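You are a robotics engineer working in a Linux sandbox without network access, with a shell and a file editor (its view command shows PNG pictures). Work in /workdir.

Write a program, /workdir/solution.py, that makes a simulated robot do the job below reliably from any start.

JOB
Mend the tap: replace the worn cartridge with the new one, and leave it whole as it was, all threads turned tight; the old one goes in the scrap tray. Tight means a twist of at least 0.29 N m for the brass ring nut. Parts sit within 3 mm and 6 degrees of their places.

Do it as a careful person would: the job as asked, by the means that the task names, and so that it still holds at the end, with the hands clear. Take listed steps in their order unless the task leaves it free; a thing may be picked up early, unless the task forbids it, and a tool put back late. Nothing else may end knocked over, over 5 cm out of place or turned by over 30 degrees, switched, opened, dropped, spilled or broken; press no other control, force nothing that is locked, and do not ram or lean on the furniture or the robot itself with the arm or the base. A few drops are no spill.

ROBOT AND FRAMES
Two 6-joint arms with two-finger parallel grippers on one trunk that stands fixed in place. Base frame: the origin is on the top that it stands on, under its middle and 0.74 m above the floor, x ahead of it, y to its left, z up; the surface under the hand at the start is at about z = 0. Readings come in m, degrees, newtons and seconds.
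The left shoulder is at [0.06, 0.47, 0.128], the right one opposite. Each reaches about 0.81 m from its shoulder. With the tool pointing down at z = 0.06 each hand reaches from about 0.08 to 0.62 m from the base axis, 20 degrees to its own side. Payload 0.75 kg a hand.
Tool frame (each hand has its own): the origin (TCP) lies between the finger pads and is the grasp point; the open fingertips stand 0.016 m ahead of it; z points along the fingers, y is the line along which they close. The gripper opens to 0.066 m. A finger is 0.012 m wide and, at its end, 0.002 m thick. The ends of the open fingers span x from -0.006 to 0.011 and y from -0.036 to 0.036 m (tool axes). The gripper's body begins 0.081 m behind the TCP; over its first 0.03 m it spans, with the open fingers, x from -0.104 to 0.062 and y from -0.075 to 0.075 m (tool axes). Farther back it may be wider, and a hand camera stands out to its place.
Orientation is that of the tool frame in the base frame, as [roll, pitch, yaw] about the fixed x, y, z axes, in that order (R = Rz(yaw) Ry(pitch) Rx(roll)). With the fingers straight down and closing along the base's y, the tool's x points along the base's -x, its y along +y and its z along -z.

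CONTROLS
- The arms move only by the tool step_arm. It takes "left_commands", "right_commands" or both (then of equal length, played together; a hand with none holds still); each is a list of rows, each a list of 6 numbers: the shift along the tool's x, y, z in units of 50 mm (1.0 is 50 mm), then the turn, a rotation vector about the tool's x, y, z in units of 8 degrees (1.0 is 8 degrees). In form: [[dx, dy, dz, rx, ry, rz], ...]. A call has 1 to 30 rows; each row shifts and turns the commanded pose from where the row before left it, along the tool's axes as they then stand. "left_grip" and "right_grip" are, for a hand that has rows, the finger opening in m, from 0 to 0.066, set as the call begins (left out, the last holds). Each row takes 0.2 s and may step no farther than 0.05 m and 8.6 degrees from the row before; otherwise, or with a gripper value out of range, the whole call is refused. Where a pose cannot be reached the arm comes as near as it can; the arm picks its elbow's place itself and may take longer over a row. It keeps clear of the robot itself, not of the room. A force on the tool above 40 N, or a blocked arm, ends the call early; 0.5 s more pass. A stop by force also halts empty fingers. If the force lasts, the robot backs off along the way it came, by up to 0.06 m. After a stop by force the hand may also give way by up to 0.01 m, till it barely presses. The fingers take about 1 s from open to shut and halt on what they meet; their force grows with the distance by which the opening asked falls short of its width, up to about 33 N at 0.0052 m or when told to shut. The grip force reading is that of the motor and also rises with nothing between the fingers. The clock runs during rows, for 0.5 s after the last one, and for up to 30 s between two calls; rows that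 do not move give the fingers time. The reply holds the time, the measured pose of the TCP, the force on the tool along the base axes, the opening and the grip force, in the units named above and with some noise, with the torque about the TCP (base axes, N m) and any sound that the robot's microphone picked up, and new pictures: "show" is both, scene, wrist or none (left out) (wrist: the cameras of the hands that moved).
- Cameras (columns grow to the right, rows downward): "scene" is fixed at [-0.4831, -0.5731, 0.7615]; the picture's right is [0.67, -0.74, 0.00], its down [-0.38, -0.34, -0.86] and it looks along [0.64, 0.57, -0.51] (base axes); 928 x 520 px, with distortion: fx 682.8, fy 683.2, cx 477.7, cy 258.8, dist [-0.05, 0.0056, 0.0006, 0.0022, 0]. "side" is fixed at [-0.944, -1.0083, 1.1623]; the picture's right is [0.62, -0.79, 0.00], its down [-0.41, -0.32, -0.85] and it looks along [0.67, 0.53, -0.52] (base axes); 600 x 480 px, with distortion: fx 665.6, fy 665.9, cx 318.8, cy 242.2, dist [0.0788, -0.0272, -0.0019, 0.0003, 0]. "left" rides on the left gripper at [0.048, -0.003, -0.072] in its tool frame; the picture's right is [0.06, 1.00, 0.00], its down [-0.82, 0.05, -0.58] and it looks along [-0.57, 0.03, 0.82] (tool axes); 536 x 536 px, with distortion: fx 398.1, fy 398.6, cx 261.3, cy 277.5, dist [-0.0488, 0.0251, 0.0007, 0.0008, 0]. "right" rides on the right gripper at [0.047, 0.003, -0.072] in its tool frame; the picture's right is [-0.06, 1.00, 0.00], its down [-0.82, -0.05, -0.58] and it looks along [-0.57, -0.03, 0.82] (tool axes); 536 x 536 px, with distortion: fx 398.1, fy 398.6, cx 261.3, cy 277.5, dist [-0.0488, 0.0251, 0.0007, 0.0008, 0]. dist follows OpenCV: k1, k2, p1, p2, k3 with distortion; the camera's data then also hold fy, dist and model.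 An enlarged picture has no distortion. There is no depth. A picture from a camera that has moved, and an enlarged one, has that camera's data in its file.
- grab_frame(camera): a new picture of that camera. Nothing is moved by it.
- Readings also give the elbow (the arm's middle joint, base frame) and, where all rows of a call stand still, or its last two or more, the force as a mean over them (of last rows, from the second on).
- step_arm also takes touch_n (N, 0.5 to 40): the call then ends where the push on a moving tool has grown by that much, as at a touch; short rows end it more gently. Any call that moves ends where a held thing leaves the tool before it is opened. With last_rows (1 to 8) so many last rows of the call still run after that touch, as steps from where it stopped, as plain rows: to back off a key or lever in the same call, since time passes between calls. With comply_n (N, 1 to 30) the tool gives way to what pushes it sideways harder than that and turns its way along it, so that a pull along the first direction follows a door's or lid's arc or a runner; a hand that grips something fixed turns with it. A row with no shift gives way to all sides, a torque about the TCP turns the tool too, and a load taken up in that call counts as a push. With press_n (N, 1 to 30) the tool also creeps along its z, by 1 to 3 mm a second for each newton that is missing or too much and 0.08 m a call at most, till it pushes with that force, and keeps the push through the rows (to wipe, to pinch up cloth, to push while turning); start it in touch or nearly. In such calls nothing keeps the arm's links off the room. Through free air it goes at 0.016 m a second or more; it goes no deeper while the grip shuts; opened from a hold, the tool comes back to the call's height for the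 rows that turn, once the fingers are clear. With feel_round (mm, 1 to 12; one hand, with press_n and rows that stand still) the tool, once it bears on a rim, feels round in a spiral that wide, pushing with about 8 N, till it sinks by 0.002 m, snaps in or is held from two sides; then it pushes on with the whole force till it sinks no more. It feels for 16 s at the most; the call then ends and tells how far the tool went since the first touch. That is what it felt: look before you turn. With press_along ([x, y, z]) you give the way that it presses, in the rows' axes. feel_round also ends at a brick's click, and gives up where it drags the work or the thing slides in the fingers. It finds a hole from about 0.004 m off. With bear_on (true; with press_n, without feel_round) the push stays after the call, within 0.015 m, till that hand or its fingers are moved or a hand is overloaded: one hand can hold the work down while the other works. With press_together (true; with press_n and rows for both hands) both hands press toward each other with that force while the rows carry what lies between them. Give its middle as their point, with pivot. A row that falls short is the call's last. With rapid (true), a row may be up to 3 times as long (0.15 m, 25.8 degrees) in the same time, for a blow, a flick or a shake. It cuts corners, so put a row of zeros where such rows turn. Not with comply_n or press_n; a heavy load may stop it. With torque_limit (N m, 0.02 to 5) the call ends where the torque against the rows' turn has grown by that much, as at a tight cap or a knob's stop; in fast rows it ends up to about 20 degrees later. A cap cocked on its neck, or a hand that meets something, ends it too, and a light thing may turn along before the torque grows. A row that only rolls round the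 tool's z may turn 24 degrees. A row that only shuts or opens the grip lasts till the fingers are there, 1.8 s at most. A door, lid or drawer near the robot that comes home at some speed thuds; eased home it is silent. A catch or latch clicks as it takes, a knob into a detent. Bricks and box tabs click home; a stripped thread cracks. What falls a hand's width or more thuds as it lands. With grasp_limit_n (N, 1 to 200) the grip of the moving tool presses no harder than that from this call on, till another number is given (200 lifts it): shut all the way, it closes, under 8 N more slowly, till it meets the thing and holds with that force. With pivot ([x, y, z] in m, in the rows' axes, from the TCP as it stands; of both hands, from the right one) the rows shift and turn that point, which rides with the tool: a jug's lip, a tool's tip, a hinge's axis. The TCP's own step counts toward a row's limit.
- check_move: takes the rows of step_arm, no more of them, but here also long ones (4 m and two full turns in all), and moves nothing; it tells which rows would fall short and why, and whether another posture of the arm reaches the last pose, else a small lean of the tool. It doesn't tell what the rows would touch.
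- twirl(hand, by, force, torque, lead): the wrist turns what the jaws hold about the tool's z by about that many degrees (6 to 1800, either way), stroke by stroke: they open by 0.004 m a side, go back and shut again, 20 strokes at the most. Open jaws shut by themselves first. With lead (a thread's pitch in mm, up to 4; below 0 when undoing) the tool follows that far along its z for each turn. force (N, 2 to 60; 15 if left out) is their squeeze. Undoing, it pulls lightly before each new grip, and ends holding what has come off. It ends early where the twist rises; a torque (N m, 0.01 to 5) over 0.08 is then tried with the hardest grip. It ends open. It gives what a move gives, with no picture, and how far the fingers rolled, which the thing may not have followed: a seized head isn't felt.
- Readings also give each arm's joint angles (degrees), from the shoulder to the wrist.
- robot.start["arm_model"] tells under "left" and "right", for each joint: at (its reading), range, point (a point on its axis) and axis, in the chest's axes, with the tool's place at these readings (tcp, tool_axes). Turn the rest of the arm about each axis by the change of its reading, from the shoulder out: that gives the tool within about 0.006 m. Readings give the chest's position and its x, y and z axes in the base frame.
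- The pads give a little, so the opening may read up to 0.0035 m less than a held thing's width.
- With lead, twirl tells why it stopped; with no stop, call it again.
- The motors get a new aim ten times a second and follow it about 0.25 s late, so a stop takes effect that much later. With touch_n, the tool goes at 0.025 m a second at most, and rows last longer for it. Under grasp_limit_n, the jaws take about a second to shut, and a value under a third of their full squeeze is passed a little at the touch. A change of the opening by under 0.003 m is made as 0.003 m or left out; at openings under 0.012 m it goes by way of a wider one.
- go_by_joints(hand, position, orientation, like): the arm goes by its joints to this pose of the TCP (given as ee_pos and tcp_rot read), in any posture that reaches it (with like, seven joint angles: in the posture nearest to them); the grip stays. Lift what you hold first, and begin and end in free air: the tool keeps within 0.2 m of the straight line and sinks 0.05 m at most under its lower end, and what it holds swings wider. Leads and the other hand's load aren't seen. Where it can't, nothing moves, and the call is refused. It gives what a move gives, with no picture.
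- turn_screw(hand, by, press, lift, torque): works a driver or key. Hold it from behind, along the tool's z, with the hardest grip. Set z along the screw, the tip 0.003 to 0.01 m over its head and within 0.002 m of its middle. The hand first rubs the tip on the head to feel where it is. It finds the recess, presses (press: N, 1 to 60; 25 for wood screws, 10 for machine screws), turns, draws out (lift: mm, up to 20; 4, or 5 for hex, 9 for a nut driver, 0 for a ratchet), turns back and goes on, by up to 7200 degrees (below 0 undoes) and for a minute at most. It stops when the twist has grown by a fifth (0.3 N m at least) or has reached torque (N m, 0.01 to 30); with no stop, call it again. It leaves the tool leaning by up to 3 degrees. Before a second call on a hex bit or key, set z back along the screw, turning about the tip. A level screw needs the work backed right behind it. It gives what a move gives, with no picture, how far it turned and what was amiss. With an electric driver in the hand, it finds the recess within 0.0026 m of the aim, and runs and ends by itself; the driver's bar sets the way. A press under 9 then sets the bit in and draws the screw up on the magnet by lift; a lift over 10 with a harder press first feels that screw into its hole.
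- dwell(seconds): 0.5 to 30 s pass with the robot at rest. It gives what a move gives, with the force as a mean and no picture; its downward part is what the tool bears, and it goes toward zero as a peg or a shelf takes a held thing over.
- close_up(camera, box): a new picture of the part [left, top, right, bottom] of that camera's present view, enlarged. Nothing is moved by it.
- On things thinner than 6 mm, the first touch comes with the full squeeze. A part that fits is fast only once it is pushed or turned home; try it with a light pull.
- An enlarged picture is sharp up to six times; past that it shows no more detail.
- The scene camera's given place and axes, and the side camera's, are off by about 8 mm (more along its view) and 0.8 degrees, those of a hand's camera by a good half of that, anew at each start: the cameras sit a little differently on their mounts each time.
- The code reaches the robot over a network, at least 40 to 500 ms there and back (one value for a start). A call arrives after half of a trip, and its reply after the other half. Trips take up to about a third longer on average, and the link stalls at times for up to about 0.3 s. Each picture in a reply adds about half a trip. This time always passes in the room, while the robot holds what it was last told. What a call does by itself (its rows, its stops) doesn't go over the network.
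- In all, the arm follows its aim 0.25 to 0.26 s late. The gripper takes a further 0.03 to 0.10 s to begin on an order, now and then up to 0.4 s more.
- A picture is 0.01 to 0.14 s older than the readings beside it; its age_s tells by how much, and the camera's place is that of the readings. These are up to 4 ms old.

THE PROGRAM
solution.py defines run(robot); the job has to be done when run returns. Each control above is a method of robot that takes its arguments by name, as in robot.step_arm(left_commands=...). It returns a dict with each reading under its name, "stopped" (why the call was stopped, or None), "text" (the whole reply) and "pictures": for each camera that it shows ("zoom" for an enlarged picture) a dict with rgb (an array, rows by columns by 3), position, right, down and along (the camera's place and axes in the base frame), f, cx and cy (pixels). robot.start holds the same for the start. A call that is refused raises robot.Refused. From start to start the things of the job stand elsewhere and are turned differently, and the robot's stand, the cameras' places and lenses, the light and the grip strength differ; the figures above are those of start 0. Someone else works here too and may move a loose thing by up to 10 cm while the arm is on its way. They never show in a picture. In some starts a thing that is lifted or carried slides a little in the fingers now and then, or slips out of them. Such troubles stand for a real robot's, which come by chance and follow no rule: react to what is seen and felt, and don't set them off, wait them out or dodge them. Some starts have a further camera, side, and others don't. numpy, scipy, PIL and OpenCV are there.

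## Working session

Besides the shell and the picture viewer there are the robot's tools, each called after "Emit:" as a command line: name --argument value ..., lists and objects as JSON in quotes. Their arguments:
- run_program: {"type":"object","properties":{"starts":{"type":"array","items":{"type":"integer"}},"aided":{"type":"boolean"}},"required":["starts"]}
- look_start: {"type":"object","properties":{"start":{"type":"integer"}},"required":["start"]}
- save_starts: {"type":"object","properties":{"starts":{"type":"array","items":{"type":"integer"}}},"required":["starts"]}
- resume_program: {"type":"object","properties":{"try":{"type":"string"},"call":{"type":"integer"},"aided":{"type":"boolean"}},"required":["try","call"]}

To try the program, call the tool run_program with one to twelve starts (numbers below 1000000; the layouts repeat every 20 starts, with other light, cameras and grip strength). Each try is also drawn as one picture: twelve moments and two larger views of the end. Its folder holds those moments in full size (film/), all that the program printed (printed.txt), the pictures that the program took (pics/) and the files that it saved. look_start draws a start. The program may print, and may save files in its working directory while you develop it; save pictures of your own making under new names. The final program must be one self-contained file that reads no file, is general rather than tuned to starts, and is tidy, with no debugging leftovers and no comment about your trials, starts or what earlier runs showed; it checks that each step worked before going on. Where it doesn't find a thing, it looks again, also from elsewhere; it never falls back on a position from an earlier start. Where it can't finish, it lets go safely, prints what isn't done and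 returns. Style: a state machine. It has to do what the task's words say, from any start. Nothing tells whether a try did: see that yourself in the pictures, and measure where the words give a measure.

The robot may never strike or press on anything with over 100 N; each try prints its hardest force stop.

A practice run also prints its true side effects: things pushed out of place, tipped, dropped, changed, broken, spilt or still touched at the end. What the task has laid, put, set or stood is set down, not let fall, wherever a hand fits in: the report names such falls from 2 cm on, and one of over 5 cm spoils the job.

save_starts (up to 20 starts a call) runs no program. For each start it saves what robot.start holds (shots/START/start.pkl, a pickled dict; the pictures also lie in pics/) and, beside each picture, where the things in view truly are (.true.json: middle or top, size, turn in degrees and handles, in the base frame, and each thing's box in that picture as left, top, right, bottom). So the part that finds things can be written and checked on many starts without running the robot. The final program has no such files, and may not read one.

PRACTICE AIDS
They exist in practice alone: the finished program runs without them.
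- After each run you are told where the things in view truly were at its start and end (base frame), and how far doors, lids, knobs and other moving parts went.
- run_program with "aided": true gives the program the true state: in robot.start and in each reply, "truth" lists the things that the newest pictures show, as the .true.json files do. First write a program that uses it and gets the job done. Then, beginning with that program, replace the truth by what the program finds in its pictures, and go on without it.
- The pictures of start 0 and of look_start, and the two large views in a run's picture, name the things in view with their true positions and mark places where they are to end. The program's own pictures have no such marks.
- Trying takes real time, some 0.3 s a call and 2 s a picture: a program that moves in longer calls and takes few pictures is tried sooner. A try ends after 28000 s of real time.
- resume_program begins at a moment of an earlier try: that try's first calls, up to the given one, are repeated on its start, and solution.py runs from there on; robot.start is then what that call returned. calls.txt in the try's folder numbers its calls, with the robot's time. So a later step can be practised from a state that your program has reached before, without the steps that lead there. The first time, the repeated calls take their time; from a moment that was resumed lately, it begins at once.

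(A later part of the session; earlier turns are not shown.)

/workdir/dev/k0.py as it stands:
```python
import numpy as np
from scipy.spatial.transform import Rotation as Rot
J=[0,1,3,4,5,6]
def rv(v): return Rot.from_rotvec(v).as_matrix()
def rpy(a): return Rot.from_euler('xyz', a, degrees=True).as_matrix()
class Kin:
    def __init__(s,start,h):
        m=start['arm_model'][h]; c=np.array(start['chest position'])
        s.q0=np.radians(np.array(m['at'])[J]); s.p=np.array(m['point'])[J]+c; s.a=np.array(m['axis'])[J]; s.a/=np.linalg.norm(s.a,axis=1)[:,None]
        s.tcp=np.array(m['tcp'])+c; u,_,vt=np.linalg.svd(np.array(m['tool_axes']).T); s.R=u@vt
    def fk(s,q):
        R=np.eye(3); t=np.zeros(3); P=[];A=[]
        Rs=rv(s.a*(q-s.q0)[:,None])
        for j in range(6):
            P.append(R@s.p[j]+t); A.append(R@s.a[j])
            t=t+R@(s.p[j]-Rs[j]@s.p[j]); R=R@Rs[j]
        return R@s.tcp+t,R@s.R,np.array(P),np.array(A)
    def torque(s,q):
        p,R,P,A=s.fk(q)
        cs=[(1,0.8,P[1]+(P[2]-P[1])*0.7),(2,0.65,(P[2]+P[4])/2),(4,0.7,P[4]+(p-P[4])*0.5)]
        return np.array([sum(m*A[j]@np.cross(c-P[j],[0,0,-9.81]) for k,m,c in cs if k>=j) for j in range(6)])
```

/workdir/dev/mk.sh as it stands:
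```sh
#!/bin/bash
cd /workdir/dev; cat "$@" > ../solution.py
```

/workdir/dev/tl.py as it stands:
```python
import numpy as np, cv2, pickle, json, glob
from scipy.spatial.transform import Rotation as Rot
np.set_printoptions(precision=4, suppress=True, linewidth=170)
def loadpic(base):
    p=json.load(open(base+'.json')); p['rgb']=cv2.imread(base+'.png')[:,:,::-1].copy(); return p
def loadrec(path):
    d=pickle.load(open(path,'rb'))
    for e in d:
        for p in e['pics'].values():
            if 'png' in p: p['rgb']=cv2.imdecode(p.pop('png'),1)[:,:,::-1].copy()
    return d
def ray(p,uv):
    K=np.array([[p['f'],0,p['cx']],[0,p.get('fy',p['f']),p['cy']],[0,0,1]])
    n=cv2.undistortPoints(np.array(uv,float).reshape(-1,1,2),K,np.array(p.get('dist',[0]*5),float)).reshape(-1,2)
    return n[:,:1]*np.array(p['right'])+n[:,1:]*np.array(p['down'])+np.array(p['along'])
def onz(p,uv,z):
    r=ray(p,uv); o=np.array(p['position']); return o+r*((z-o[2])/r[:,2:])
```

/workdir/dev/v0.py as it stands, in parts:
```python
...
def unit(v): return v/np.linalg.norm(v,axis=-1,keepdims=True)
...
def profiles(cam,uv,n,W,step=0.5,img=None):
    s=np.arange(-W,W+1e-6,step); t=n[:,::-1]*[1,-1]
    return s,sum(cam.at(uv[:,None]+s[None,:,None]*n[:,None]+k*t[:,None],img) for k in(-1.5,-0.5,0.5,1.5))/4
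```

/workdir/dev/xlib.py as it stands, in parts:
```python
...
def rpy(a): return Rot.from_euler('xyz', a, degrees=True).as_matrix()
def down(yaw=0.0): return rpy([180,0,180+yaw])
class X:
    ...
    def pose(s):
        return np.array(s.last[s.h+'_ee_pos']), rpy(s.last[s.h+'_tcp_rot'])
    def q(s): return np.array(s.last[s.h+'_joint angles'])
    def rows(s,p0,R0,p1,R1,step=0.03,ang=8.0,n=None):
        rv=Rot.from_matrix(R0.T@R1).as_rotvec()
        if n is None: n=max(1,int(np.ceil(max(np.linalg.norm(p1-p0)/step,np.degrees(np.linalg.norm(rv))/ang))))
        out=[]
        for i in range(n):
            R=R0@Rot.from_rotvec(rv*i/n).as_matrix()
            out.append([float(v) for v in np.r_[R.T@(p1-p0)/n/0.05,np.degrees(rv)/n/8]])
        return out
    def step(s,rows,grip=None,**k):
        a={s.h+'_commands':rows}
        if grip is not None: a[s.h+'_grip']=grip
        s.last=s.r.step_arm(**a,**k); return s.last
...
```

Emit:
run_program --starts '[0,1,9]' --aided true

```text
start 0: the program ran to its end; ended at 172 s after 91 calls; force stops 0; side effects: none; picture: runs/005_start0/film.png
truly, at the start (base frame, m): new cartridge middle [0.138, 0.089, 0.038], turned 42.0 degrees; chrome dome middle [0.27, 0.15, 0.12], turned -90.0 degrees; tap lever middle [0.233, 0.15, 0.157], turned -90.0 degrees; red index button middle [0.27, 0.15, 0.168], turned -90.0 degrees; scrap tray top [0.293, -0.181, 0.004], turned -101.0 degrees; tap leaflet middle [0.479, 0.342, 0.133], turned -95.0 degrees; scrap tray middle [0.293, -0.181, 0.015], turned -101.0 degrees
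truly, at the end (base frame, m): new cartridge middle [0.138, 0.089, 0.038], turned 42.0 degrees; chrome dome middle [0.27, 0.15, 0.12], turned -90.0 degrees; tap lever middle [0.233, 0.15, 0.157], turned -90.0 degrees; red index button middle [0.27, 0.15, 0.168], turned -90.0 degrees; scrap tray top [0.293, -0.181, 0.004], turned -101.0 degrees; tap leaflet middle [0.479, 0.342, 0.133], turned -95.0 degrees; scrap tray middle [0.293, -0.181, 0.015], turned -101.0 degrees
gbj t 1.9 p [0.2201, -0.2213, 0.1994] r [-179.9, -0.4, -120.3] F [1.2, 1.2, 2.7] T [-0.13, 0.17, -0.02] w 0.066 g 0.1 q [57.3, -11.3, 0.0, 108.0, -0.1, 83.8, -2.5] 
gbj t 17.9 p [0.1315, 0.2705, 0.2473] r [-179.5, -0.8, 80.5] F [1.8, -2.8, 3.1] T [0.14, 0.07, 0.01] w 0.066 g 0.2 q [70.3, -27.1, 0.0, 112.3, 0.0, 95.7, -29.3] 
gbj t 30.6 p [0.2673, 0.1526, 0.2239] r [179.8, -1.2, 124.7] F [-2.4, 4.5, -1.5] T [0.12, 0.13, 0.02] w 0.0658 g 0.1 q [57.0, 4.5, 0.0, 85.2, -0.2, 91.5, 1.6]

start 1: the program ran to its end; ended at 192 s after 91 calls; force stops 0; side effects: none; picture: runs/005_start1/film.png
truly, at the start (base frame, m): new cartridge middle [0.26, -0.007, 0.038], turned -89.0 degrees; chrome dome middle [0.32, 0.1, 0.12], turned -90.0 degrees; tap lever middle [0.283, 0.1, 0.157], turned -90.0 degrees; red index button middle [0.32, 0.1, 0.168], turned -90.0 degrees; scrap tray top [0.173, -0.117, 0.004], turned -77.0 degrees; tap leaflet middle [0.563, 0.433, 0.133], turned -105.0 degrees; scrap tray middle [0.173, -0.117, 0.015], turned -77.0 degrees
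truly, at the end (base frame, m): new cartridge middle [0.26, -0.007, 0.038], turned -89.0 degrees; chrome dome middle [0.32, 0.1, 0.12], turned -90.0 degrees; tap lever middle [0.283, 0.1, 0.157], turned -90.0 degrees; red index button middle [0.32, 0.1, 0.168], turned -90.0 degrees; scrap tray top [0.173, -0.117, 0.004], turned -77.0 degrees; scrap tray middle [0.173, -0.117, 0.015], turned -77.0 degrees; tap leaflet middle [0.563, 0.433, 0.133], turned -105.0 degrees
gbj t 2.0 p [0.2197, -0.221, 0.1987] r [179.7, -0.5, -120.3] F [0.7, -0.3, 2.0] T [-0.12, 0.15, -0.04] w 0.0659 g 0.1 q [57.2, -11.3, 0.0, 108.1, 0.2, 83.8, -2.6] 
gbj t 20.0 p [0.131, 0.2697, 0.2472] r [-179.5, -0.7, 80.5] F [1.4, -3.5, 3.3] T [0.19, -0.01, -0.01] w 0.0659 g 0.1 q [70.5, -27.1, 0.0, 112.3, 0.0, 95.6, -29.0] 
gbj t 34.5 p [0.3193, 0.1016, 0.2231] r [179.9, -1.1, 124.8] F [-4.1, 6.6, -4.1] T [-0.15, -0.11, -0.03] w 0.0656 g 0.0 q [54.9, 19.4, 0.0, 64.5, -0.1, 97.2, -0.3]

start 9: the program ran to its end; ended at 171 s after 91 calls; force stops 0; side effects: none; picture: runs/005_start9/film.png
truly, at the start (base frame, m): new cartridge middle [0.291, 0.032, 0.038], turned -125.0 degrees; chrome dome middle [0.27, 0.15, 0.12], turned -90.0 degrees; tap lever middle [0.233, 0.15, 0.157], turned -90.0 degrees; red index button middle [0.27, 0.15, 0.168], turned -90.0 degrees; scrap tray top [0.124, -0.134, 0.004], turned -78.0 degrees; tap leaflet middle [0.453, 0.411, 0.133], turned -89.0 degrees
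truly, at the end (base frame, m): new cartridge middle [0.291, 0.032, 0.038], turned -125.0 degrees; chrome dome middle [0.27, 0.15, 0.12], turned -90.0 degrees; tap lever middle [0.233, 0.15, 0.157], turned -90.0 degrees; red index button middle [0.27, 0.15, 0.168], turned -90.0 degrees; scrap tray top [0.124, -0.134, 0.004], turned -78.0 degrees; tap leaflet middle [0.453, 0.411, 0.133], turned -89.0 degrees; scrap tray middle [0.124, -0.134, 0.015], turned -78.0 degrees
gbj t 1.9 p [0.2202, -0.2208, 0.199] r [179.9, -0.2, -120.2] F [0.1, 0.5, 2.4] T [-0.11, 0.12, -0.02] w 0.066 g 0.0 q [57.2, -11.4, 0.0, 108.1, 0.1, 83.5, -2.7] 
gbj t 17.7 p [0.1313, 0.2699, 0.248] r [-179.7, -0.7, 80.4] F [1.9, -3.5, 3.7] T [0.14, 0.0, -0.01] w 0.066 g 0.1 q [70.4, -27.1, 0.0, 112.2, -0.1, 95.7, -29.2] 
gbj t 30.1 p [0.2676, 0.1532, 0.2239] r [180.0, -1.4, 124.9] F [-3.8, 4.3, -1.8] T [0.18, 0.06, 0.0] w 0.0655 g 0.0 q [56.7, 4.6, 0.0, 85.1, 0.0, 91.6, 1.6]
```

```bash
cd /workdir/dev; cat > a3.py <<'E'
from tl import *; from k0 import *
def jac(k,q):
    p,R,P,A=k.fk(q); return np.r_[np.cross(A,p-P).T,A.T]
def ik(k,q,p,R):
    for i in range(8):
        p0,R0,_,_=k.fk(q); q=q+np.linalg.solve(jac(k,q),np.r_[p-p0,Rot.from_matrix(R@R0.T).as_rotvec()])
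    return q
ims=[]
for n,s in enumerate((0,1,9)):
    st=pickle.load(open(f'../shots/{s}/start.pkl','rb')); k=Kin(st,'left'); fr=pickle.load(open(f'../runs/005_start{s}/fr.pkl','rb'))
    Q=[];C=[];TA=[]
    for cp,cR,l in fr:
        q0=np.radians(np.array(l['left_joint angles'])[J]); q=ik(k,q0,np.array(l['left_ee_pos']),rpy(l['left_tcp_rot'])); Q.append(q); C.append(ik(k,q,cp,cR))
        TA.append(jac(k,q).T@np.r_[l['left_mean force'] if 'left_mean force' in l else l['left_ft_force'],l['left_torque']])
    Q=np.degrees(Q);C=np.degrees(C);TA=np.array(TA); E=C-Q; dQ=np.diff(Q,axis=0)
    print(s,'first',E[0].round(2))
    row=[]
    for j in range(6):
        up=E[1:,j][dQ[:,j]>0.15]; dn=E[1:,j][dQ[:,j]<-0.15]; a=np.polyfit(np.radians(E[1:,j]),TA[1:,j],1)
        print(j,'up %.2f+-%.2f dn %.2f+-%.2f'%(up.mean(),up.std(),dn.mean(),dn.std()),'k %.1f b %.2f res %.2f'%(a[0],a[1],np.std(np.polyval(a,np.radians(E[1:,j]))-TA[1:,j])))
        im=np.full((250,280,3),255,np.uint8); cv2.line(im,(140,0),(140,250),(200,)*3); cv2.line(im,(0,125),(280,125),(200,)*3)
        for a_,b_ in zip(dQ[:,j],E[1:,j]): cv2.circle(im,(int(140+a_*60),int(125-b_*100)),2,(0,0,0),-1)
        row.append(im)
    ims.append(np.hstack(row))
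cv2.imwrite('/tmp/a.png',np.vstack(ims))
E
python3 a3.py
```

```text
0 first [-0.21 -0.09 -1.06  0.17 -0.06  0.09]
0 up 0.19+-0.08 dn -0.16+-0.08 k -14.7 b 0.02 res 0.08
1 up -0.17+-0.09 dn -1.40+-0.08 k 2.9 b 0.16 res 0.39
2 up -0.04+-0.20 dn -0.80+-0.19 k -175.1 b -1.16 res 0.59
3 up 0.13+-0.14 dn -0.14+-0.11 k -9.7 b 0.01 res 0.05
4 up 0.16+-0.17 dn -0.23+-0.20 k 71.3 b -0.01 res 0.65
5 up 0.17+-0.15 dn -0.10+-0.19 k -1.1 b 0.00 res 0.02
1 first [-0.   -0.31 -0.87  0.11  0.08  0.21]
0 up 0.14+-0.08 dn -0.08+-0.08 k -11.9 b 0.02 res 0.10
1 up -0.24+-0.21 dn -1.57+-0.38 k 27.0 b 0.65 res 0.48
2 up -0.05+-0.25 dn -0.83+-0.32 k -162.4 b -1.20 res 1.08
3 up 0.11+-0.12 dn -0.20+-0.13 k -8.2 b -0.00 res 0.05
4 up 0.22+-0.27 dn -0.23+-0.25 k 79.7 b -0.09 res 1.09
5 up 0.17+-0.16 dn -0.12+-0.15 k -2.6 b -0.00 res 0.03
9 first [-0.02 -0.16 -0.98 -0.04 -0.27  0.08]
0 up 0.17+-0.11 dn -0.12+-0.08 k -17.7 b 0.02 res 0.09
1 up -0.18+-0.17 dn -1.42+-0.16 k 4.3 b 0.18 res 0.47
2 up 0.02+-0.18 dn -0.88+-0.16 k -181.2 b -1.13 res 0.66
3 up 0.11+-0.14 dn -0.22+-0.15 k -6.6 b -0.00 res 0.06
4 up 0.14+-0.18 dn -0.29+-0.16 k 73.7 b -0.01 res 0.77
5 up 0.25+-0.21 dn -0.11+-0.17 k -1.1 b 0.00 res 0.02
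```

View /tmp/a.png

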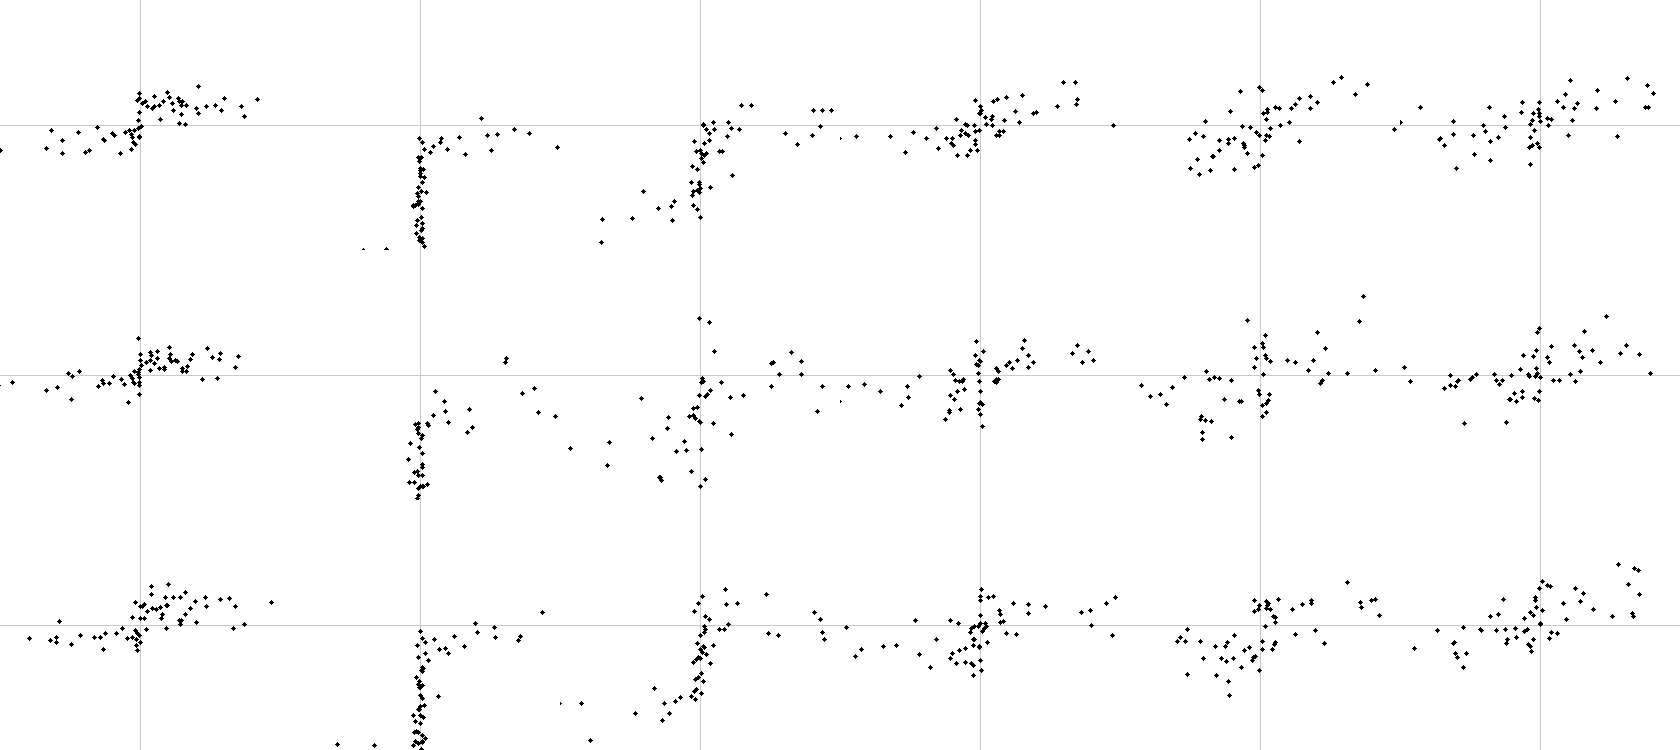

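```bash
cd /workdir/dev; python3 -c "
from tl import *
rec=loadrec('../runs/005_start1/rec.pkl')
ims=[]
for e in (rec[0],rec[2],rec[5],rec[7]):
    im=e['pics'][e['h']]['rgb'][:,:,::-1]; im=(255*(im/255.)**0.6).astype(np.uint8)
    ims.append(cv2.resize(im[150:],None,fx=1.5,fy=1.5))
cv2.imwrite('/tmp/a.png',np.vstack([np.hstack(ims[:2]),np.hstack(ims[2:])]))
for s in (0,1,9):
  rec=loadrec('../runs/005_start%d/rec.pkl'%s)
  from k0 import rpy
  for e in (rec[0],rec[5]):
    h=e['h'];p=e['pics'][h];R=rpy(e['read'][h+'_tcp_rot']); print(h,R.T@(np.array(p['position'])-e['read'][h+'_ee_pos']),R.T@p['right'],R.T@p['along'],p['f'],p['cx'],p['cy'],p['rgb'].shape)
"
```

```text
right [ 0.0471  0.002  -0.0715] [-0.0601  0.9982 -0.0003] [-0.5741 -0.0343  0.8181] 398.1 261.3 277.5 (536, 536, 3)
left [ 0.0486 -0.003  -0.0714] [ 0.06    0.9983 -0.0012] [-0.5738  0.0354  0.8182] 398.1 261.3 277.5 (536, 536, 3)
right [ 0.0485  0.0039 -0.0713] [-0.0605  0.9982  0.0018] [-0.5722 -0.0362  0.8194] 398.1 261.3 277.5 (536, 536, 3)
left [ 0.0461 -0.0028 -0.0716] [ 0.0594  0.9983 -0.0001] [-0.5749  0.0342  0.8176] 398.1 261.3 277.5 (536, 536, 3)
right [ 0.0467  0.0035 -0.0714] [-0.0586  0.9983  0.0011] [-0.5745 -0.0347  0.8176] 398.1 261.3 277.5 (536, 536, 3)
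left [ 0.0475 -0.0043 -0.0711] [0.06   0.9982 0.    ] [-0.5741  0.0345  0.8181] 398.1 261.3 277.5 (536, 536, 3)
```

View /tmp/a.png

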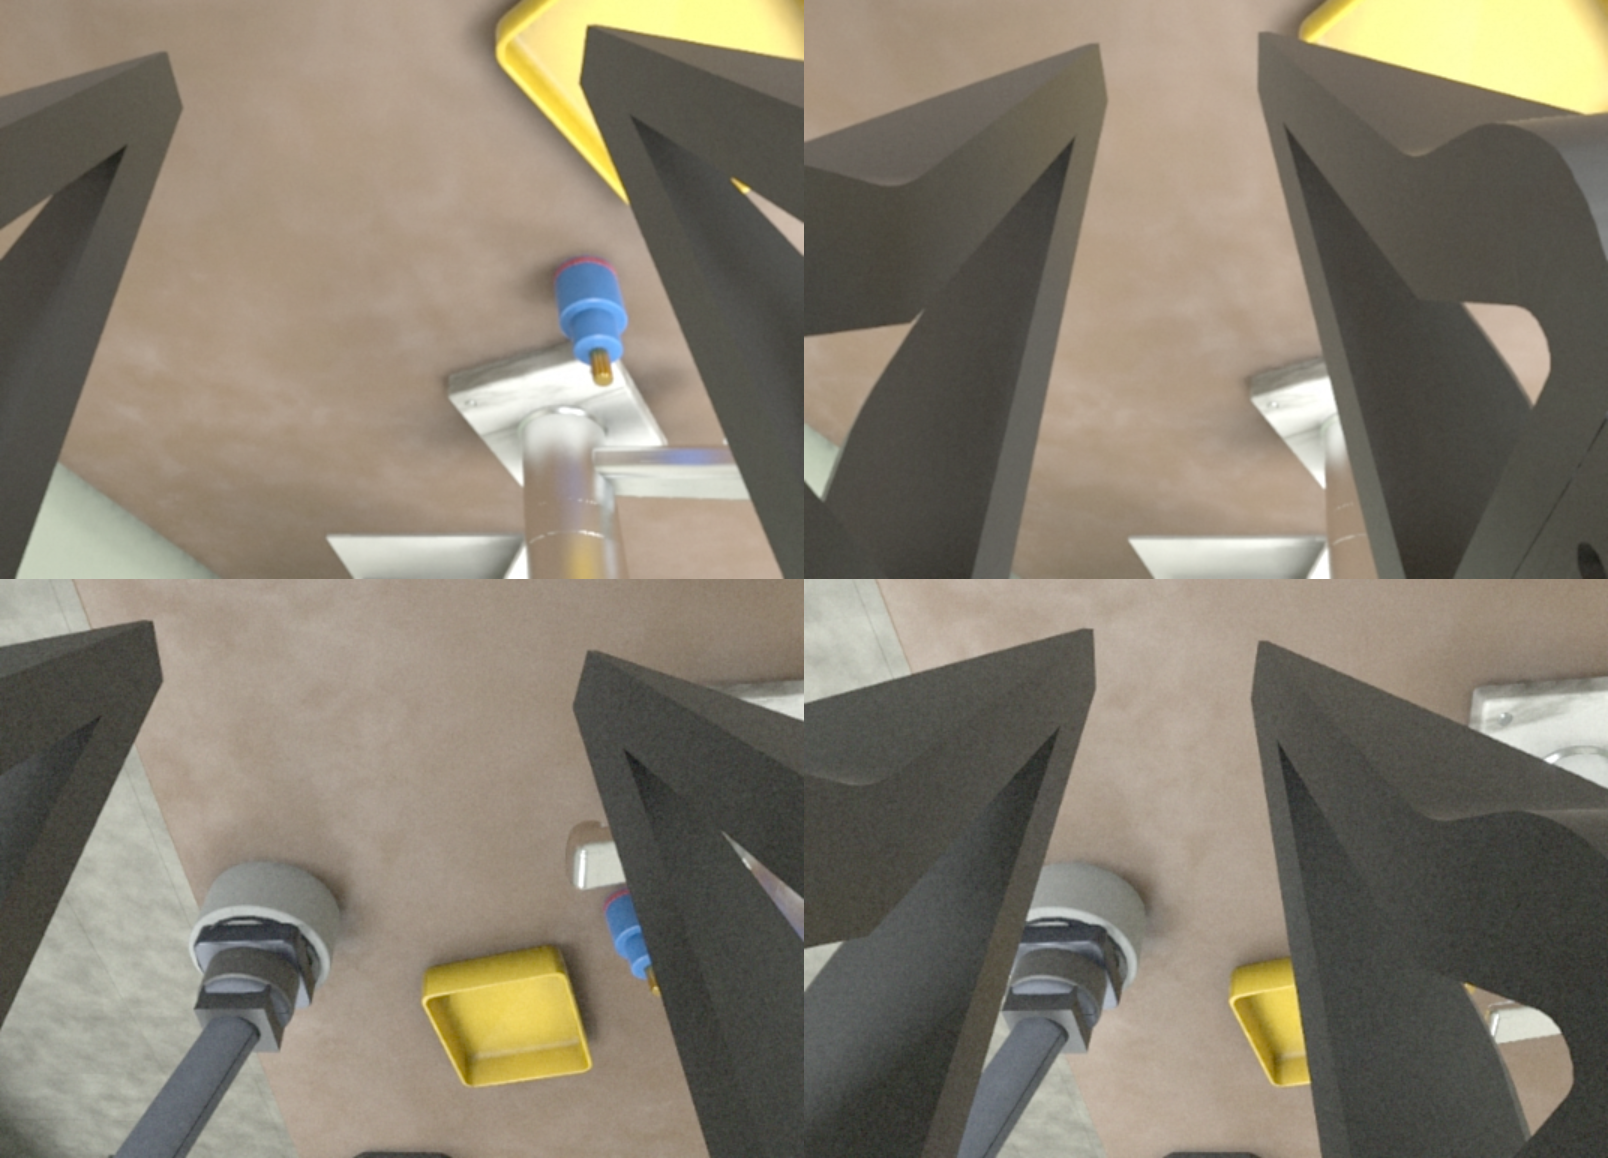

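```bash
cd /workdir/dev; cat > g1.py <<'E'
from tl import *; from v0 import *; from k0 import *
from scipy.optimize import least_squares
# F: xa(near), xb(far), tip thickness, far slope x, far slope y, outer slope x, outer slope y, inner y offset
F0=np.array([0.006,-0.006,0.002,-0.22,0.0,0.25,0.45,0.0])
def fingers(F,w):
    P=[];T=[];G=[]
    for sg in(-1,1):
        y=w/2+F[7]; A=np.array([F[0],y,0.016]);B=np.array([F[1],y,0.016]);C=A+[0,F[2],0]
        for g,(p,d,s) in enumerate(((B,np.array([F[3],F[4],-1]),np.linspace(0.002,0.04,16)),(B,A-B,np.linspace(0.15,0.85,8)),(C,np.array([F[5],F[6],-1]),np.linspace(0.001,0.014,12)))):
            P.append((p+s[:,None]*d)*[1,sg,1]); T.append(np.tile(unit(d)*[1,sg,1]*sg*(1 if g else -1),(len(s),1))); G+=[g]*len(s)
    return np.vstack(P),np.vstack(T),np.array(G)
def toolcam(e):
    h=e['h'];p=dict(e['pics'][h]);R=rpy(e['read'][h+'_tcp_rot'])
    p['position']=R.T@(np.array(p['position'])-e['read'][h+'_ee_pos'])
    for k in('right','down','along'): p[k]=R.T@p[k]
    return Cam(p),e['read'][h+'_width']
def tf(cam,P,x): return (P-cam.o-x[3:])@rv(x[:3])+cam.o
def normals(cam,P,T,x):
    uv=cam.pix(tf(cam,P,x)); t=unit(cam.pix(tf(cam,P+T*1e-4,x))-uv); return uv,t[:,::-1]*[-1,1]
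def coarse(cam,w,F):
    P,T,G=fingers(F,w); L=np.log(cv2.GaussianBlur(cam.img[...,0],(0,0),2)+10); uv,n=normals(cam,P,T,np.zeros(6))
    g=np.arange(-0.012,0.0121,0.001); d=np.stack(np.meshgrid(g,g,g),-1).reshape(-1,3)
    uv=cam.pix(P[None]-d[:,None]); s=np.clip(cam.at(uv+4*n,L)-cam.at(uv-4*n,L),-0.3,0.4).sum(1); return np.r_[0,0,0,d[np.argmax(s)]]
def meas(cam,w,F,x,W):
    P,T,G=fingers(F,w); uv,n=normals(cam,P,T,x); s,pr=profiles(cam,uv,n,W); f=pr[...,0]
    g=f[:,2:]-f[:,:-2]; j=np.clip(np.argmax(g,1),1,g.shape[1]-2); i=np.arange(len(j))
    a,b,c=g[i,j-1],g[i,j],g[i,j+1]; off=s[j+1]+0.25*np.clip((a-c)/(a-2*b+c-1e-9),-1,1)
    return (b>4)&(uv>5).all(1)&(uv<530).all(1),uv+off[:,None]*n,n
def res(cam,w,F,x,m): return ((cam.pix(tf(cam,fingers(F,w)[0],x))-m[1])*m[2]).sum(1)[m[0]]
if __name__=='__main__':
    sets=[]
    for s in(0,1,9):
        rec=loadrec('../runs/005_start%d/rec.pkl'%s)
        for k in(0,5): sets.append([toolcam(e) for e in rec[k:k+4]])
    for s in range(2,20):
        st=pickle.load(open(f'../shots/{s}/start.pkl','rb'))
        for h in('left','right'): sets.append([toolcam(dict(h=h,pics=st['pictures'],read=st))])
    F=F0.copy(); X=[coarse(*v[0],F) for v in sets]; SG=np.r_[[0.008]*3,[0.005]*3]; FR=[2,3,4,5,6,7]
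    for W in(25,15,8,4,3,3):
        H=np.zeros((len(FR),)*2);g=np.zeros(len(FR));al=[]
        for i,vs in enumerate(sets):
            M=[meas(c,w,F,X[i],W) for c,w in vs]
            def f(z):
                FF=F.copy();FF[FR]+=z[6:] if len(z)>6 else 0
                return np.r_[np.concatenate([res(c,w,FF,z[:6],m) for (c,w),m in zip(vs,M)])/(W/6),z[:6]/SG]
            X[i]=least_squares(f,X[i],x_scale=SG,loss='soft_l1').x; z=np.r_[X[i],np.zeros(len(FR))]; r=f(z); wt=1/np.sqrt(1+r*r); wt[-6:]=1
            Jm=np.array([(f(z+np.eye(len(z))[k]*1e-6)-r)/1e-6 for k in range(len(z))]).T*wt[:,None]
            A,B=Jm[:,:6],Jm[:,6:]; B=B-A@np.linalg.lstsq(A,B,rcond=None)[0]; H+=B.T@B; g+=B.T@(r*wt); al.append(np.median(abs(r[:-6]))*W/6)
        F[FR]-=np.linalg.solve(H,g); print(W,F,np.median(al))
    for x,a in zip(X[:12],al): print(np.degrees(x[:3]).round(2),(x[3:]*1000).round(1),round(a,2))
    X=np.array(X); print(np.degrees(X[:,:3].mean(0)),np.degrees(X[:,:3].std(0)),X[:,3:].mean(0),X[:,3:].std(0),np.round(al,2))
E
time python3 g1.py
```

```text
25 [ 0.006  -0.006   0.0013 -0.2289 -0.0044  0.2088  0.3697 -0.0008] 5.605478100799651
15 [ 0.006  -0.006   0.001  -0.1603 -0.0323  0.2435  0.2196 -0.0011] 3.9644839135325634
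8 [ 0.006  -0.006   0.001  -0.1074 -0.0565  0.2748  0.1111 -0.0011] 2.1473614472678637
4 [ 0.006  -0.006   0.0016 -0.0853 -0.0703  0.2828  0.0355 -0.0009] 1.1951431249352438
3 [ 0.006  -0.006   0.002  -0.0622 -0.0811  0.2926 -0.0172 -0.0008] 0.72509717267084
3 [ 0.006  -0.006   0.0022 -0.0432 -0.0898  0.3049 -0.0519 -0.0007] 0.6646813898698796
[-2.33  0.02  2.02] [ 8.5 -5.1  1.8] 0.63
[ 0.05 -0.17  1.22] [-7.7 12.8 13.3] 1.14
[-0.25 -1.86 -0.69] [ 7.   0.2 17.9] 0.53
[-0.42 -9.65 -0.66] [21.   2.8 26.2] 0.64
[-1.14 -6.47 -2.79] [15.9 -7.1  8. ] 0.75
[-1.86  0.11  1.17] [ 2.  -7.5  0.8] 1.25
[-0.25  0.25 -0.16] [-14.4  12.2  18.7] 0.12
[ 0.53 -1.05  0.04] [-13.   -5.2  -0.2] 0.42
[ 0.36 -0.12  0.09] [ 22.6  -1.9 -45.4] 0.29
[ 0.05 -0.01 -0.05] [-13.1  11.6   0.4] 0.77
[-0.71  0.04 -5.04] [-9.6  6.1 15.9] 0.76
[-0.1  -0.04 -0.09] [ 7.2  6.5 -0.6] 0.47
[-0.2391 -0.1291  0.0098] [1.576  2.2172 1.4391] [0.0018 0.0014 0.0006] [0.0112 0.0083 0.013 ] [0.63 1.14 0.53 0.64 0.75 1.25 0.12 0.42 0.29 0.77 0.76 0.47 0.06 1.21 0.3  1.38 0.69 0.7  0.38 0.23 1.38 0.84 1.06 0.21 1.19 0.63 0.2  0.83 0.28 0.25 0.07 0.51 1.21
 1.03 1.68 0.81 0.87 1.21 1.08 0.2  0.41 0.19]
real	0m7.786s
user	0m7.263s
sys	0m0.810s
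```

```bash
cd /workdir/dev; sed -i 's/return uv,t\[:,::-1\]\*\[-1,1\]/return uv,t[:,::-1]*[1,-1]/' g1.py; python3 g1.py
```

```text
25 [ 0.006  -0.006  -0.0036 -0.3044  0.0743  0.1076  0.8662  0.0002] 2.682922776899178
15 [ 0.006  -0.006  -0.0044 -0.3461  0.0945  0.0838  0.8686  0.0001] 0.47449094413588067
8 [ 0.006  -0.006  -0.0052 -0.3542  0.098   0.0413  1.017  -0.    ] 0.2222829128720981
4 [ 0.006  -0.006  -0.0053 -0.3586  0.0997  0.0346  1.0291 -0.    ] 0.12179531057560014
3 [ 0.006  -0.006  -0.0052 -0.3608  0.1005  0.0315  1.032  -0.0001] 0.11528681206404354
3 [ 0.006  -0.006  -0.0052 -0.3615  0.1009  0.032   1.0257 -0.0001] 0.10146632257491758
[ 0.08 -0.26  0.65] [-2.9  7.2 -7.6] 0.43
[-0.15 -0.34  0.92] [-5.4  3.9  4.5] 0.27
[-0.04  0.08  0.31] [-11.4   1.4  -2.4] 0.36
[ 0.17  0.04 -0.74] [-7.2  3.5  2.3] 0.3
[ 0.35  0.29 -0.05] [-11.7  -2.7   3.3] 0.38
[-0.38 -0.56 -0.83] [-2.1  2.4 -2.8] 0.35
[-0.39 -0.28 -0.32] [ 2.1  1.8 -7.6] 0.11
[0.13 0.46 0.21] [-10.9   0.1   3.3] 0.15
[-0.17 -0.   -0.22] [-6.2  0.  -4.9] 0.1
[2.   0.03 3.5 ] [-10.9   3.   -4.2] 0.23
[-0.79  0.22 -0.08] [-2.1  0.8  8. ] 0.14
[ 0.3  -0.21  0.11] [-9.5  1.6  0. ] 0.07
[ 0.0326 -0.0844  0.0909] [0.4465 0.2959 0.8419] [-0.0054  0.0009  0.0001] [0.0041 0.0029 0.0041] [0.43 0.27 0.36 0.3  0.38 0.35 0.11 0.15 0.1  0.23 0.14 0.07 0.12 0.15 0.09 0.12 0.09 0.08 0.09 0.09 0.08 0.13 0.08 0.08 0.1  0.1  0.07 0.13 0.08 0.07 0.1  0.09 0.13
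 0.08 0.07 0.13 0.14 0.12 0.09 0.09 0.09 0.11]
```

```bash
cd /workdir/dev; cat > g2.py <<'E'
from g1 import *
import g1
# 0 xa,1 xb,2 Cy,3 far sx,4 far sy,5 out sx,6 out sy,7 y0, 8 Cx, 9 far x0, 10 far y0, 11 tip dy/dx, 12 tip dz/dx
def fingers(F,w):
    P=[];T=[];G=[]
    for sg in(-1,1):
        y=w/2+F[7]; A=np.array([F[0],y+F[11],0.016+F[12]]);B=np.array([F[1],y,0.016]);C=np.array([F[8],y+F[2],0.016])
        for g,(p,d,s) in enumerate(((B+[F[9],F[10],0],np.array([F[3],F[4],-1]),np.linspace(0.002,0.04,16)),(B,A-B,np.linspace(0.15,0.85,8)),(C,np.array([F[5],F[6],-1]),np.linspace(0.001,0.014,12)))):
            P.append((p+s[:,None]*d)*[1,sg,1]); T.append(np.tile(unit(d)*[1,sg,1]*sg*(1 if g else -1),(len(s),1))); G+=[g]*len(s)
    return np.vstack(P),np.vstack(T),np.array(G)
g1.fingers=fingers
sets=[]
for s in(0,1,9):
    rec=loadrec('../runs/005_start%d/rec.pkl'%s)
    for k in(0,5): sets.append([toolcam(e) for e in rec[k:k+4]])
for s in range(2,20):
    st=pickle.load(open(f'../shots/{s}/start.pkl','rb'))
    for h in('left','right'): sets.append([toolcam(dict(h=h,pics=st['pictures'],read=st))])
F=np.array([0.0114,-0.0006,0.002,-0.36,0.1,0.0,0.7,0,0.0114,0,0,0,0]); X=[coarse(*v[0],F) for v in sets]; SG=np.r_[[0.008]*3,[0.005]*3]; FR=[2,3,4,5,6,7,8,9,10,11,12]
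for W in(25,15,8,4,3,3,3):
    H=np.zeros((len(FR),)*2);g=np.zeros(len(FR));al=[]; MM=[]
    for i,vs in enumerate(sets):
        M=[meas(c,w,F,X[i],W) for c,w in vs]; MM.append(M)
        def f(z):
            FF=F.copy();FF[FR]+=z[6:] if len(z)>6 else 0
            return np.r_[np.concatenate([res(c,w,FF,z[:6],m) for (c,w),m in zip(vs,M)])/(W/6),z[:6]/SG]
        X[i]=least_squares(f,X[i],x_scale=SG,loss='soft_l1').x; z=np.r_[X[i],np.zeros(len(FR))]; r=f(z); wt=1/np.sqrt(1+r*r); wt[-6:]=1
        Jm=np.array([(f(z+np.eye(len(z))[k]*1e-6)-r)/1e-6 for k in range(len(z))]).T*wt[:,None]
        A,B=Jm[:,:6],Jm[:,6:]; B=B-A@np.linalg.lstsq(A,B,rcond=None)[0]; H+=B.T@B; g+=B.T@(r*wt); al.append(np.median(abs(r[:-6]))*W/6)
    H+=np.diag([1/0.002**2 if k in(2,7,8,9,10,11,12) else 1 for k in FR])
    F[FR]-=np.linalg.solve(H,g); print(W,F*1000,np.median(al))
for x,a in zip(X[:6],al): print(np.degrees(x[:3]).round(2),(x[3:]*1000).round(1),round(a,2))
X=np.array(X); print(np.degrees(X[:,:3].mean(0)),np.degrees(X[:,:3].std(0)),X[:,3:].mean(0),X[:,3:].std(0),np.round(al,2))
for (c,w),m in zip(sets[3],MM[3]): print(w,res(c,w,F,X[3],m)[::2].round(1))
E
python3 g2.py
```

```text
25 [  11.4      -0.6       2.5619 -367.4897  102.9906  216.7507  452.9503   -0.2236    9.7313    0.1647    0.1828    0.1811    0.5101] 1.005925513718052
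15 [  11.4      -0.6       2.022  -367.1956  102.7754  215.3471  395.6377   -0.1198    9.5221    0.3037    0.0091    0.0978    0.1283] 0.30796454249856625
8 [  11.4      -0.6       1.9144 -367.5875  102.9419  206.6115  418.9906   -0.1442    9.6007    0.3081    0.0246    0.1397    0.203 ] 0.1186663335591181
4 [  11.4      -0.6       1.7951 -369.3364  103.8084  200.1233  436.0521   -0.1609    9.6823    0.3371    0.0282    0.1667    0.2584] 0.0760788126018484
3 [  11.4      -0.6       1.7808 -370.3935  104.3656  197.9291  442.0741   -0.1719    9.6345    0.2786    0.0316    0.1852    0.3034] 0.07040504977835192
3 [  11.4      -0.6       1.7745 -370.9095  104.5871  196.86    444.8842   -0.1755    9.6148    0.256     0.0318    0.193     0.325 ] 0.07777710840583854
3 [  11.4      -0.6       1.7755 -371.0793  104.6606  196.9244  444.5618   -0.1791    9.6591    0.2943    0.0352    0.197     0.332 ] 0.06722243890022533
[ 0.06 -0.11  0.57] [ 2.4  7.1 -7.5] 0.37
[-0.18 -0.04  0.88] [-0.2  3.8  4.5] 0.27
[-0.06 -0.08  0.27] [-5.7  1.3 -2. ] 0.28
[ 0.2   0.14 -0.72] [-1.8  3.5  2.4] 0.34
[ 0.36  0.16 -0.05] [-6.1 -2.7  3.7] 0.35
[-0.44 -0.22 -0.89] [ 3.   2.3 -2.8] 0.29
[-0.0108  0.0036 -0.0148] [0.3336 0.2672 0.6148] [-0.      0.0007  0.0003] [0.0039 0.003  0.004 ] [0.37 0.27 0.28 0.34 0.35 0.29 0.07 0.06 0.06 0.05 0.1  0.08 0.06 0.07 0.07 0.06 0.06 0.06 0.07 0.05 0.06 0.06 0.09 0.07 0.05 0.05 0.06 0.06 0.07 0.06 0.08 0.06 0.1
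 0.06 0.09 0.08 0.06 0.07 0.07 0.06 0.06 0.08]
0.0659 [ 0.   0.2  0.2  0.3  0.2  0.3  0.2  0.3  0.6  0.8  0.9  1.   0.9  0.9  0.8  0.8  1.   0.9 -0.   0.1  0.  -0.1 -0.2 -0.1 -0.1 -0.4  0.5  0.3  0.2  0.1  0.7  0.7  0.7
  0.7  0.7  0.6]
0.0451 [-0.6 -0.6 -0.6 -0.6 -0.5 -0.6 -0.6 -0.4 -0.4 -0.3 -0.2 -0.2  0.6  0.4  0.5  0.6  0.6  0.6 -0.1 -0.1 -0.2 -0.2 -0.2 -0.3 -0.3 -1.9 -0.   0.  -0.1 -0.2  0.5  0.5  0.6
  0.4  0.5  0.4]
0.025 [-0.3 -0.2 -0.2 -0.2 -0.2 -0.2 -0.1 -0.  -0.4 -0.4 -0.4 -0.1 -0.3 -0.4 -0.4 -0.3 -0.4 -0.4  0.2  0.3  0.1  0.4  0.1 -0.  -0.   0.   0.2 -0.1 -0.2  0.   0.1 -0.2 -0.
 -0.2 -0.1 -0.2]
0.0099 [ 0.4  0.4  0.3  0.4  0.4  0.4  0.4  0.4  0.5  0.5  0.3 -0.8 -0.7 -0.6 -0.8 -0.8 -0.7  0.1  0.3  0.4  0.3  0.1  0.3  0.1  0.2  0.3  0.1  0.  -0.3  0.  -0.  -0.1 -0.
 -0.2 -0.3]
```

```bash
cd /workdir/dev; cat >> k0.py <<'E'
def jac(k,q):
    p,R,P,A=k.fk(q); return np.r_[np.cross(A,p-P).T,A.T]
def ik(k,q,p,R):
    for i in range(6):
        p0,R0,_,_=k.fk(q); q=q+np.linalg.solve(jac(k,q),np.r_[p-p0,Rot.from_matrix(R@R0.T).as_rotvec()])
    return q
E
cat > e4.py <<'E'
def run(robot):
    x=X(robot); k=Kin(robot.start,'left'); log=[]
    p=np.array([0.27,0.15,0.25]); R=down(-55)
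    x.last=robot.go_by_joints(hand='left',position=list(p),orientation=[180,0,180-55]); x.cp,x.cR=p,R
    def qm(): return ik(k,np.radians(x.q()[J]),*x.pose())
    qc=ik(k,qm(),p,R); q0=qc.copy()
    def to(q,hold=0,n=None,**kw):
        p1,R1,_,_=k.fk(q); x.step(x.rows(x.cp,x.cR,p1,R1,step=0.01,n=n)+[[0]*6]*hold,**kw); x.cp,x.cR=p1,R1
    def note(tag): log.append((tag,x.last['time'],np.degrees(qc-q0),np.degrees(qm()-q0),x.last['left_ft_force']))
    note('s')
    st=np.radians([0.05,0.1,0.1,0.05,0.05,0.05])
    for sg,n in((1,22),(-1,35),(1,25)):
        for i in range(n):
            qc=qc+sg*st; to(qc); note('ramp')
    for sg in(1,-1,-1,1):
        qc=qc+sg*np.radians([3,3,-3,3,3,3]); to(qc); note('big')
        for d in(0.5,0.5,2,5): x.last=robot.dwell(seconds=d); note('dw')
    pickle.dump(log,open('log.pkl','wb'))
E
./mk.sh xlib.py k0.py e4.py
```

```text
(no output)
```

Emit:
run_program --starts '[0]'

```text
start 0: the program ran to its end; ended at 122 s after 103 calls; force stops 0; side effects: none; picture: runs/006_start0/film.png
truly, at the start (base frame, m): new cartridge middle [0.138, 0.089, 0.038], turned 42.0 degrees; chrome dome middle [0.27, 0.15, 0.12], turned -90.0 degrees; tap lever middle [0.233, 0.15, 0.157], turned -90.0 degrees; red index button middle [0.27, 0.15, 0.168], turned -90.0 degrees; scrap tray top [0.293, -0.181, 0.004], turned -101.0 degrees; tap leaflet middle [0.479, 0.342, 0.133], turned -95.0 degrees; scrap tray middle [0.293, -0.181, 0.015], turned -101.0 degrees
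truly, at the end (base frame, m): new cartridge middle [0.138, 0.089, 0.038], turned 42.0 degrees; chrome dome middle [0.27, 0.15, 0.12], turned -90.0 degrees; tap lever middle [0.233, 0.15, 0.157], turned -90.0 degrees; red index button middle [0.27, 0.15, 0.168], turned -90.0 degrees; scrap tray top [0.293, -0.181, 0.004], turned -101.0 degrees; tap leaflet middle [0.479, 0.342, 0.133], turned -95.0 degrees; scrap tray middle [0.293, -0.181, 0.015], turned -101.0 degrees
```

```bash
cd /workdir/dev; python3 -c "
from tl import *
log=pickle.load(open(sorted(glob.glob('../runs/*_start0/log.pkl'))[-1],'rb'))
r=[l for l in log if l[0] in('s','ramp')]; ims=[]
for j in range(6):
    im=np.full((400,560,3),255,np.uint8); sc=100 if j in(1,2) else 200
    for k,col in((2,(255,0,0)),(3,(0,0,255))):
        for i,l in enumerate(r): cv2.circle(im,(10+i*6,int(280-l[k][j]*sc)),2,col,-1)
    ims.append(im)
cv2.imwrite('/tmp/a.png',np.vstack([np.hstack(ims[:3]),np.hstack(ims[3:])]))
for l in log[len(r):]: print(l[0],l[1],(l[2]-l[3]).round(2),l[4])
"
```

```text
big 75.4 [-0.04 -0.13 -1.12  0.54  0.51 -0.26] [-1.7, 5.2, -2.2]
dw 76.5 [-0.05 -0.19 -1.02  0.54  0.47 -0.27] [-2.1, 5.1, -3.0]
dw 77.7 [-0.02 -0.21 -0.98  0.46  0.45 -0.15] [-1.8, 5.1, -2.4]
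dw 80.3 [ 0.01 -0.27 -0.85  0.46  0.38 -0.13] [-1.8, 4.2, -1.9]
dw 86.0 [-0.08 -0.39 -0.64  0.33  0.1  -0.24] [-2.0, 5.4, -3.1]
big 87.5 [-0.13 -1.52 -0.12 -0.22 -0.23 -0.31] [3.5, -6.2, 2.4]
dw 88.6 [-0.1  -1.43 -0.21 -0.12 -0.13 -0.27] [4.3, -4.7, 2.3]
dw 89.8 [-0.09 -1.42 -0.23 -0.12 -0.12 -0.26] [3.0, -5.4, 2.1]
dw 92.4 [-0.13 -1.32 -0.32 -0.01 -0.04 -0.29] [3.5, -4.9, 0.7]
dw 98.1 [-0.1  -1.25 -0.35 -0.01 -0.08 -0.25] [2.2, -3.6, 0.6]
big 99.5 [-0.04 -1.45 -0.05 -0.29 -0.3  -0.32] [3.1, -5.1, 2.2]
dw 100.7 [-0.02 -1.41 -0.11 -0.29 -0.27 -0.3 ] [2.6, -5.3, 1.4]
dw 101.8 [-0.01 -1.4  -0.13 -0.29 -0.26 -0.29] [3.3, -5.3, 1.6]
dw 104.5 [-0.06 -1.29 -0.25 -0.19 -0.15 -0.34] [2.9, -4.4, 1.8]
dw 110.2 [-0.03 -1.21 -0.36 -0.19 -0.11 -0.32] [2.5, -3.7, 1.4]
big 111.6 [ 0.07 -0.04 -1.16  0.24  0.51 -0.16] [-2.7, 4.7, -3.2]
dw 112.8 [ 0.06 -0.1  -0.97  0.24  0.29 -0.07] [-2.5, 5.1, -2.3]
dw 113.9 [ 0.05 -0.12 -0.93  0.24  0.26 -0.08] [-2.6, 4.7, -1.9]
dw 116.6 [ 0.03 -0.09 -0.93  0.24  0.33 -0.1 ] [-2.5, 3.6, -2.7]
dw 122.3 [ 0.05 -0.15 -0.77  0.14  0.24 -0.09] [-1.0, 2.3, -1.0]
```

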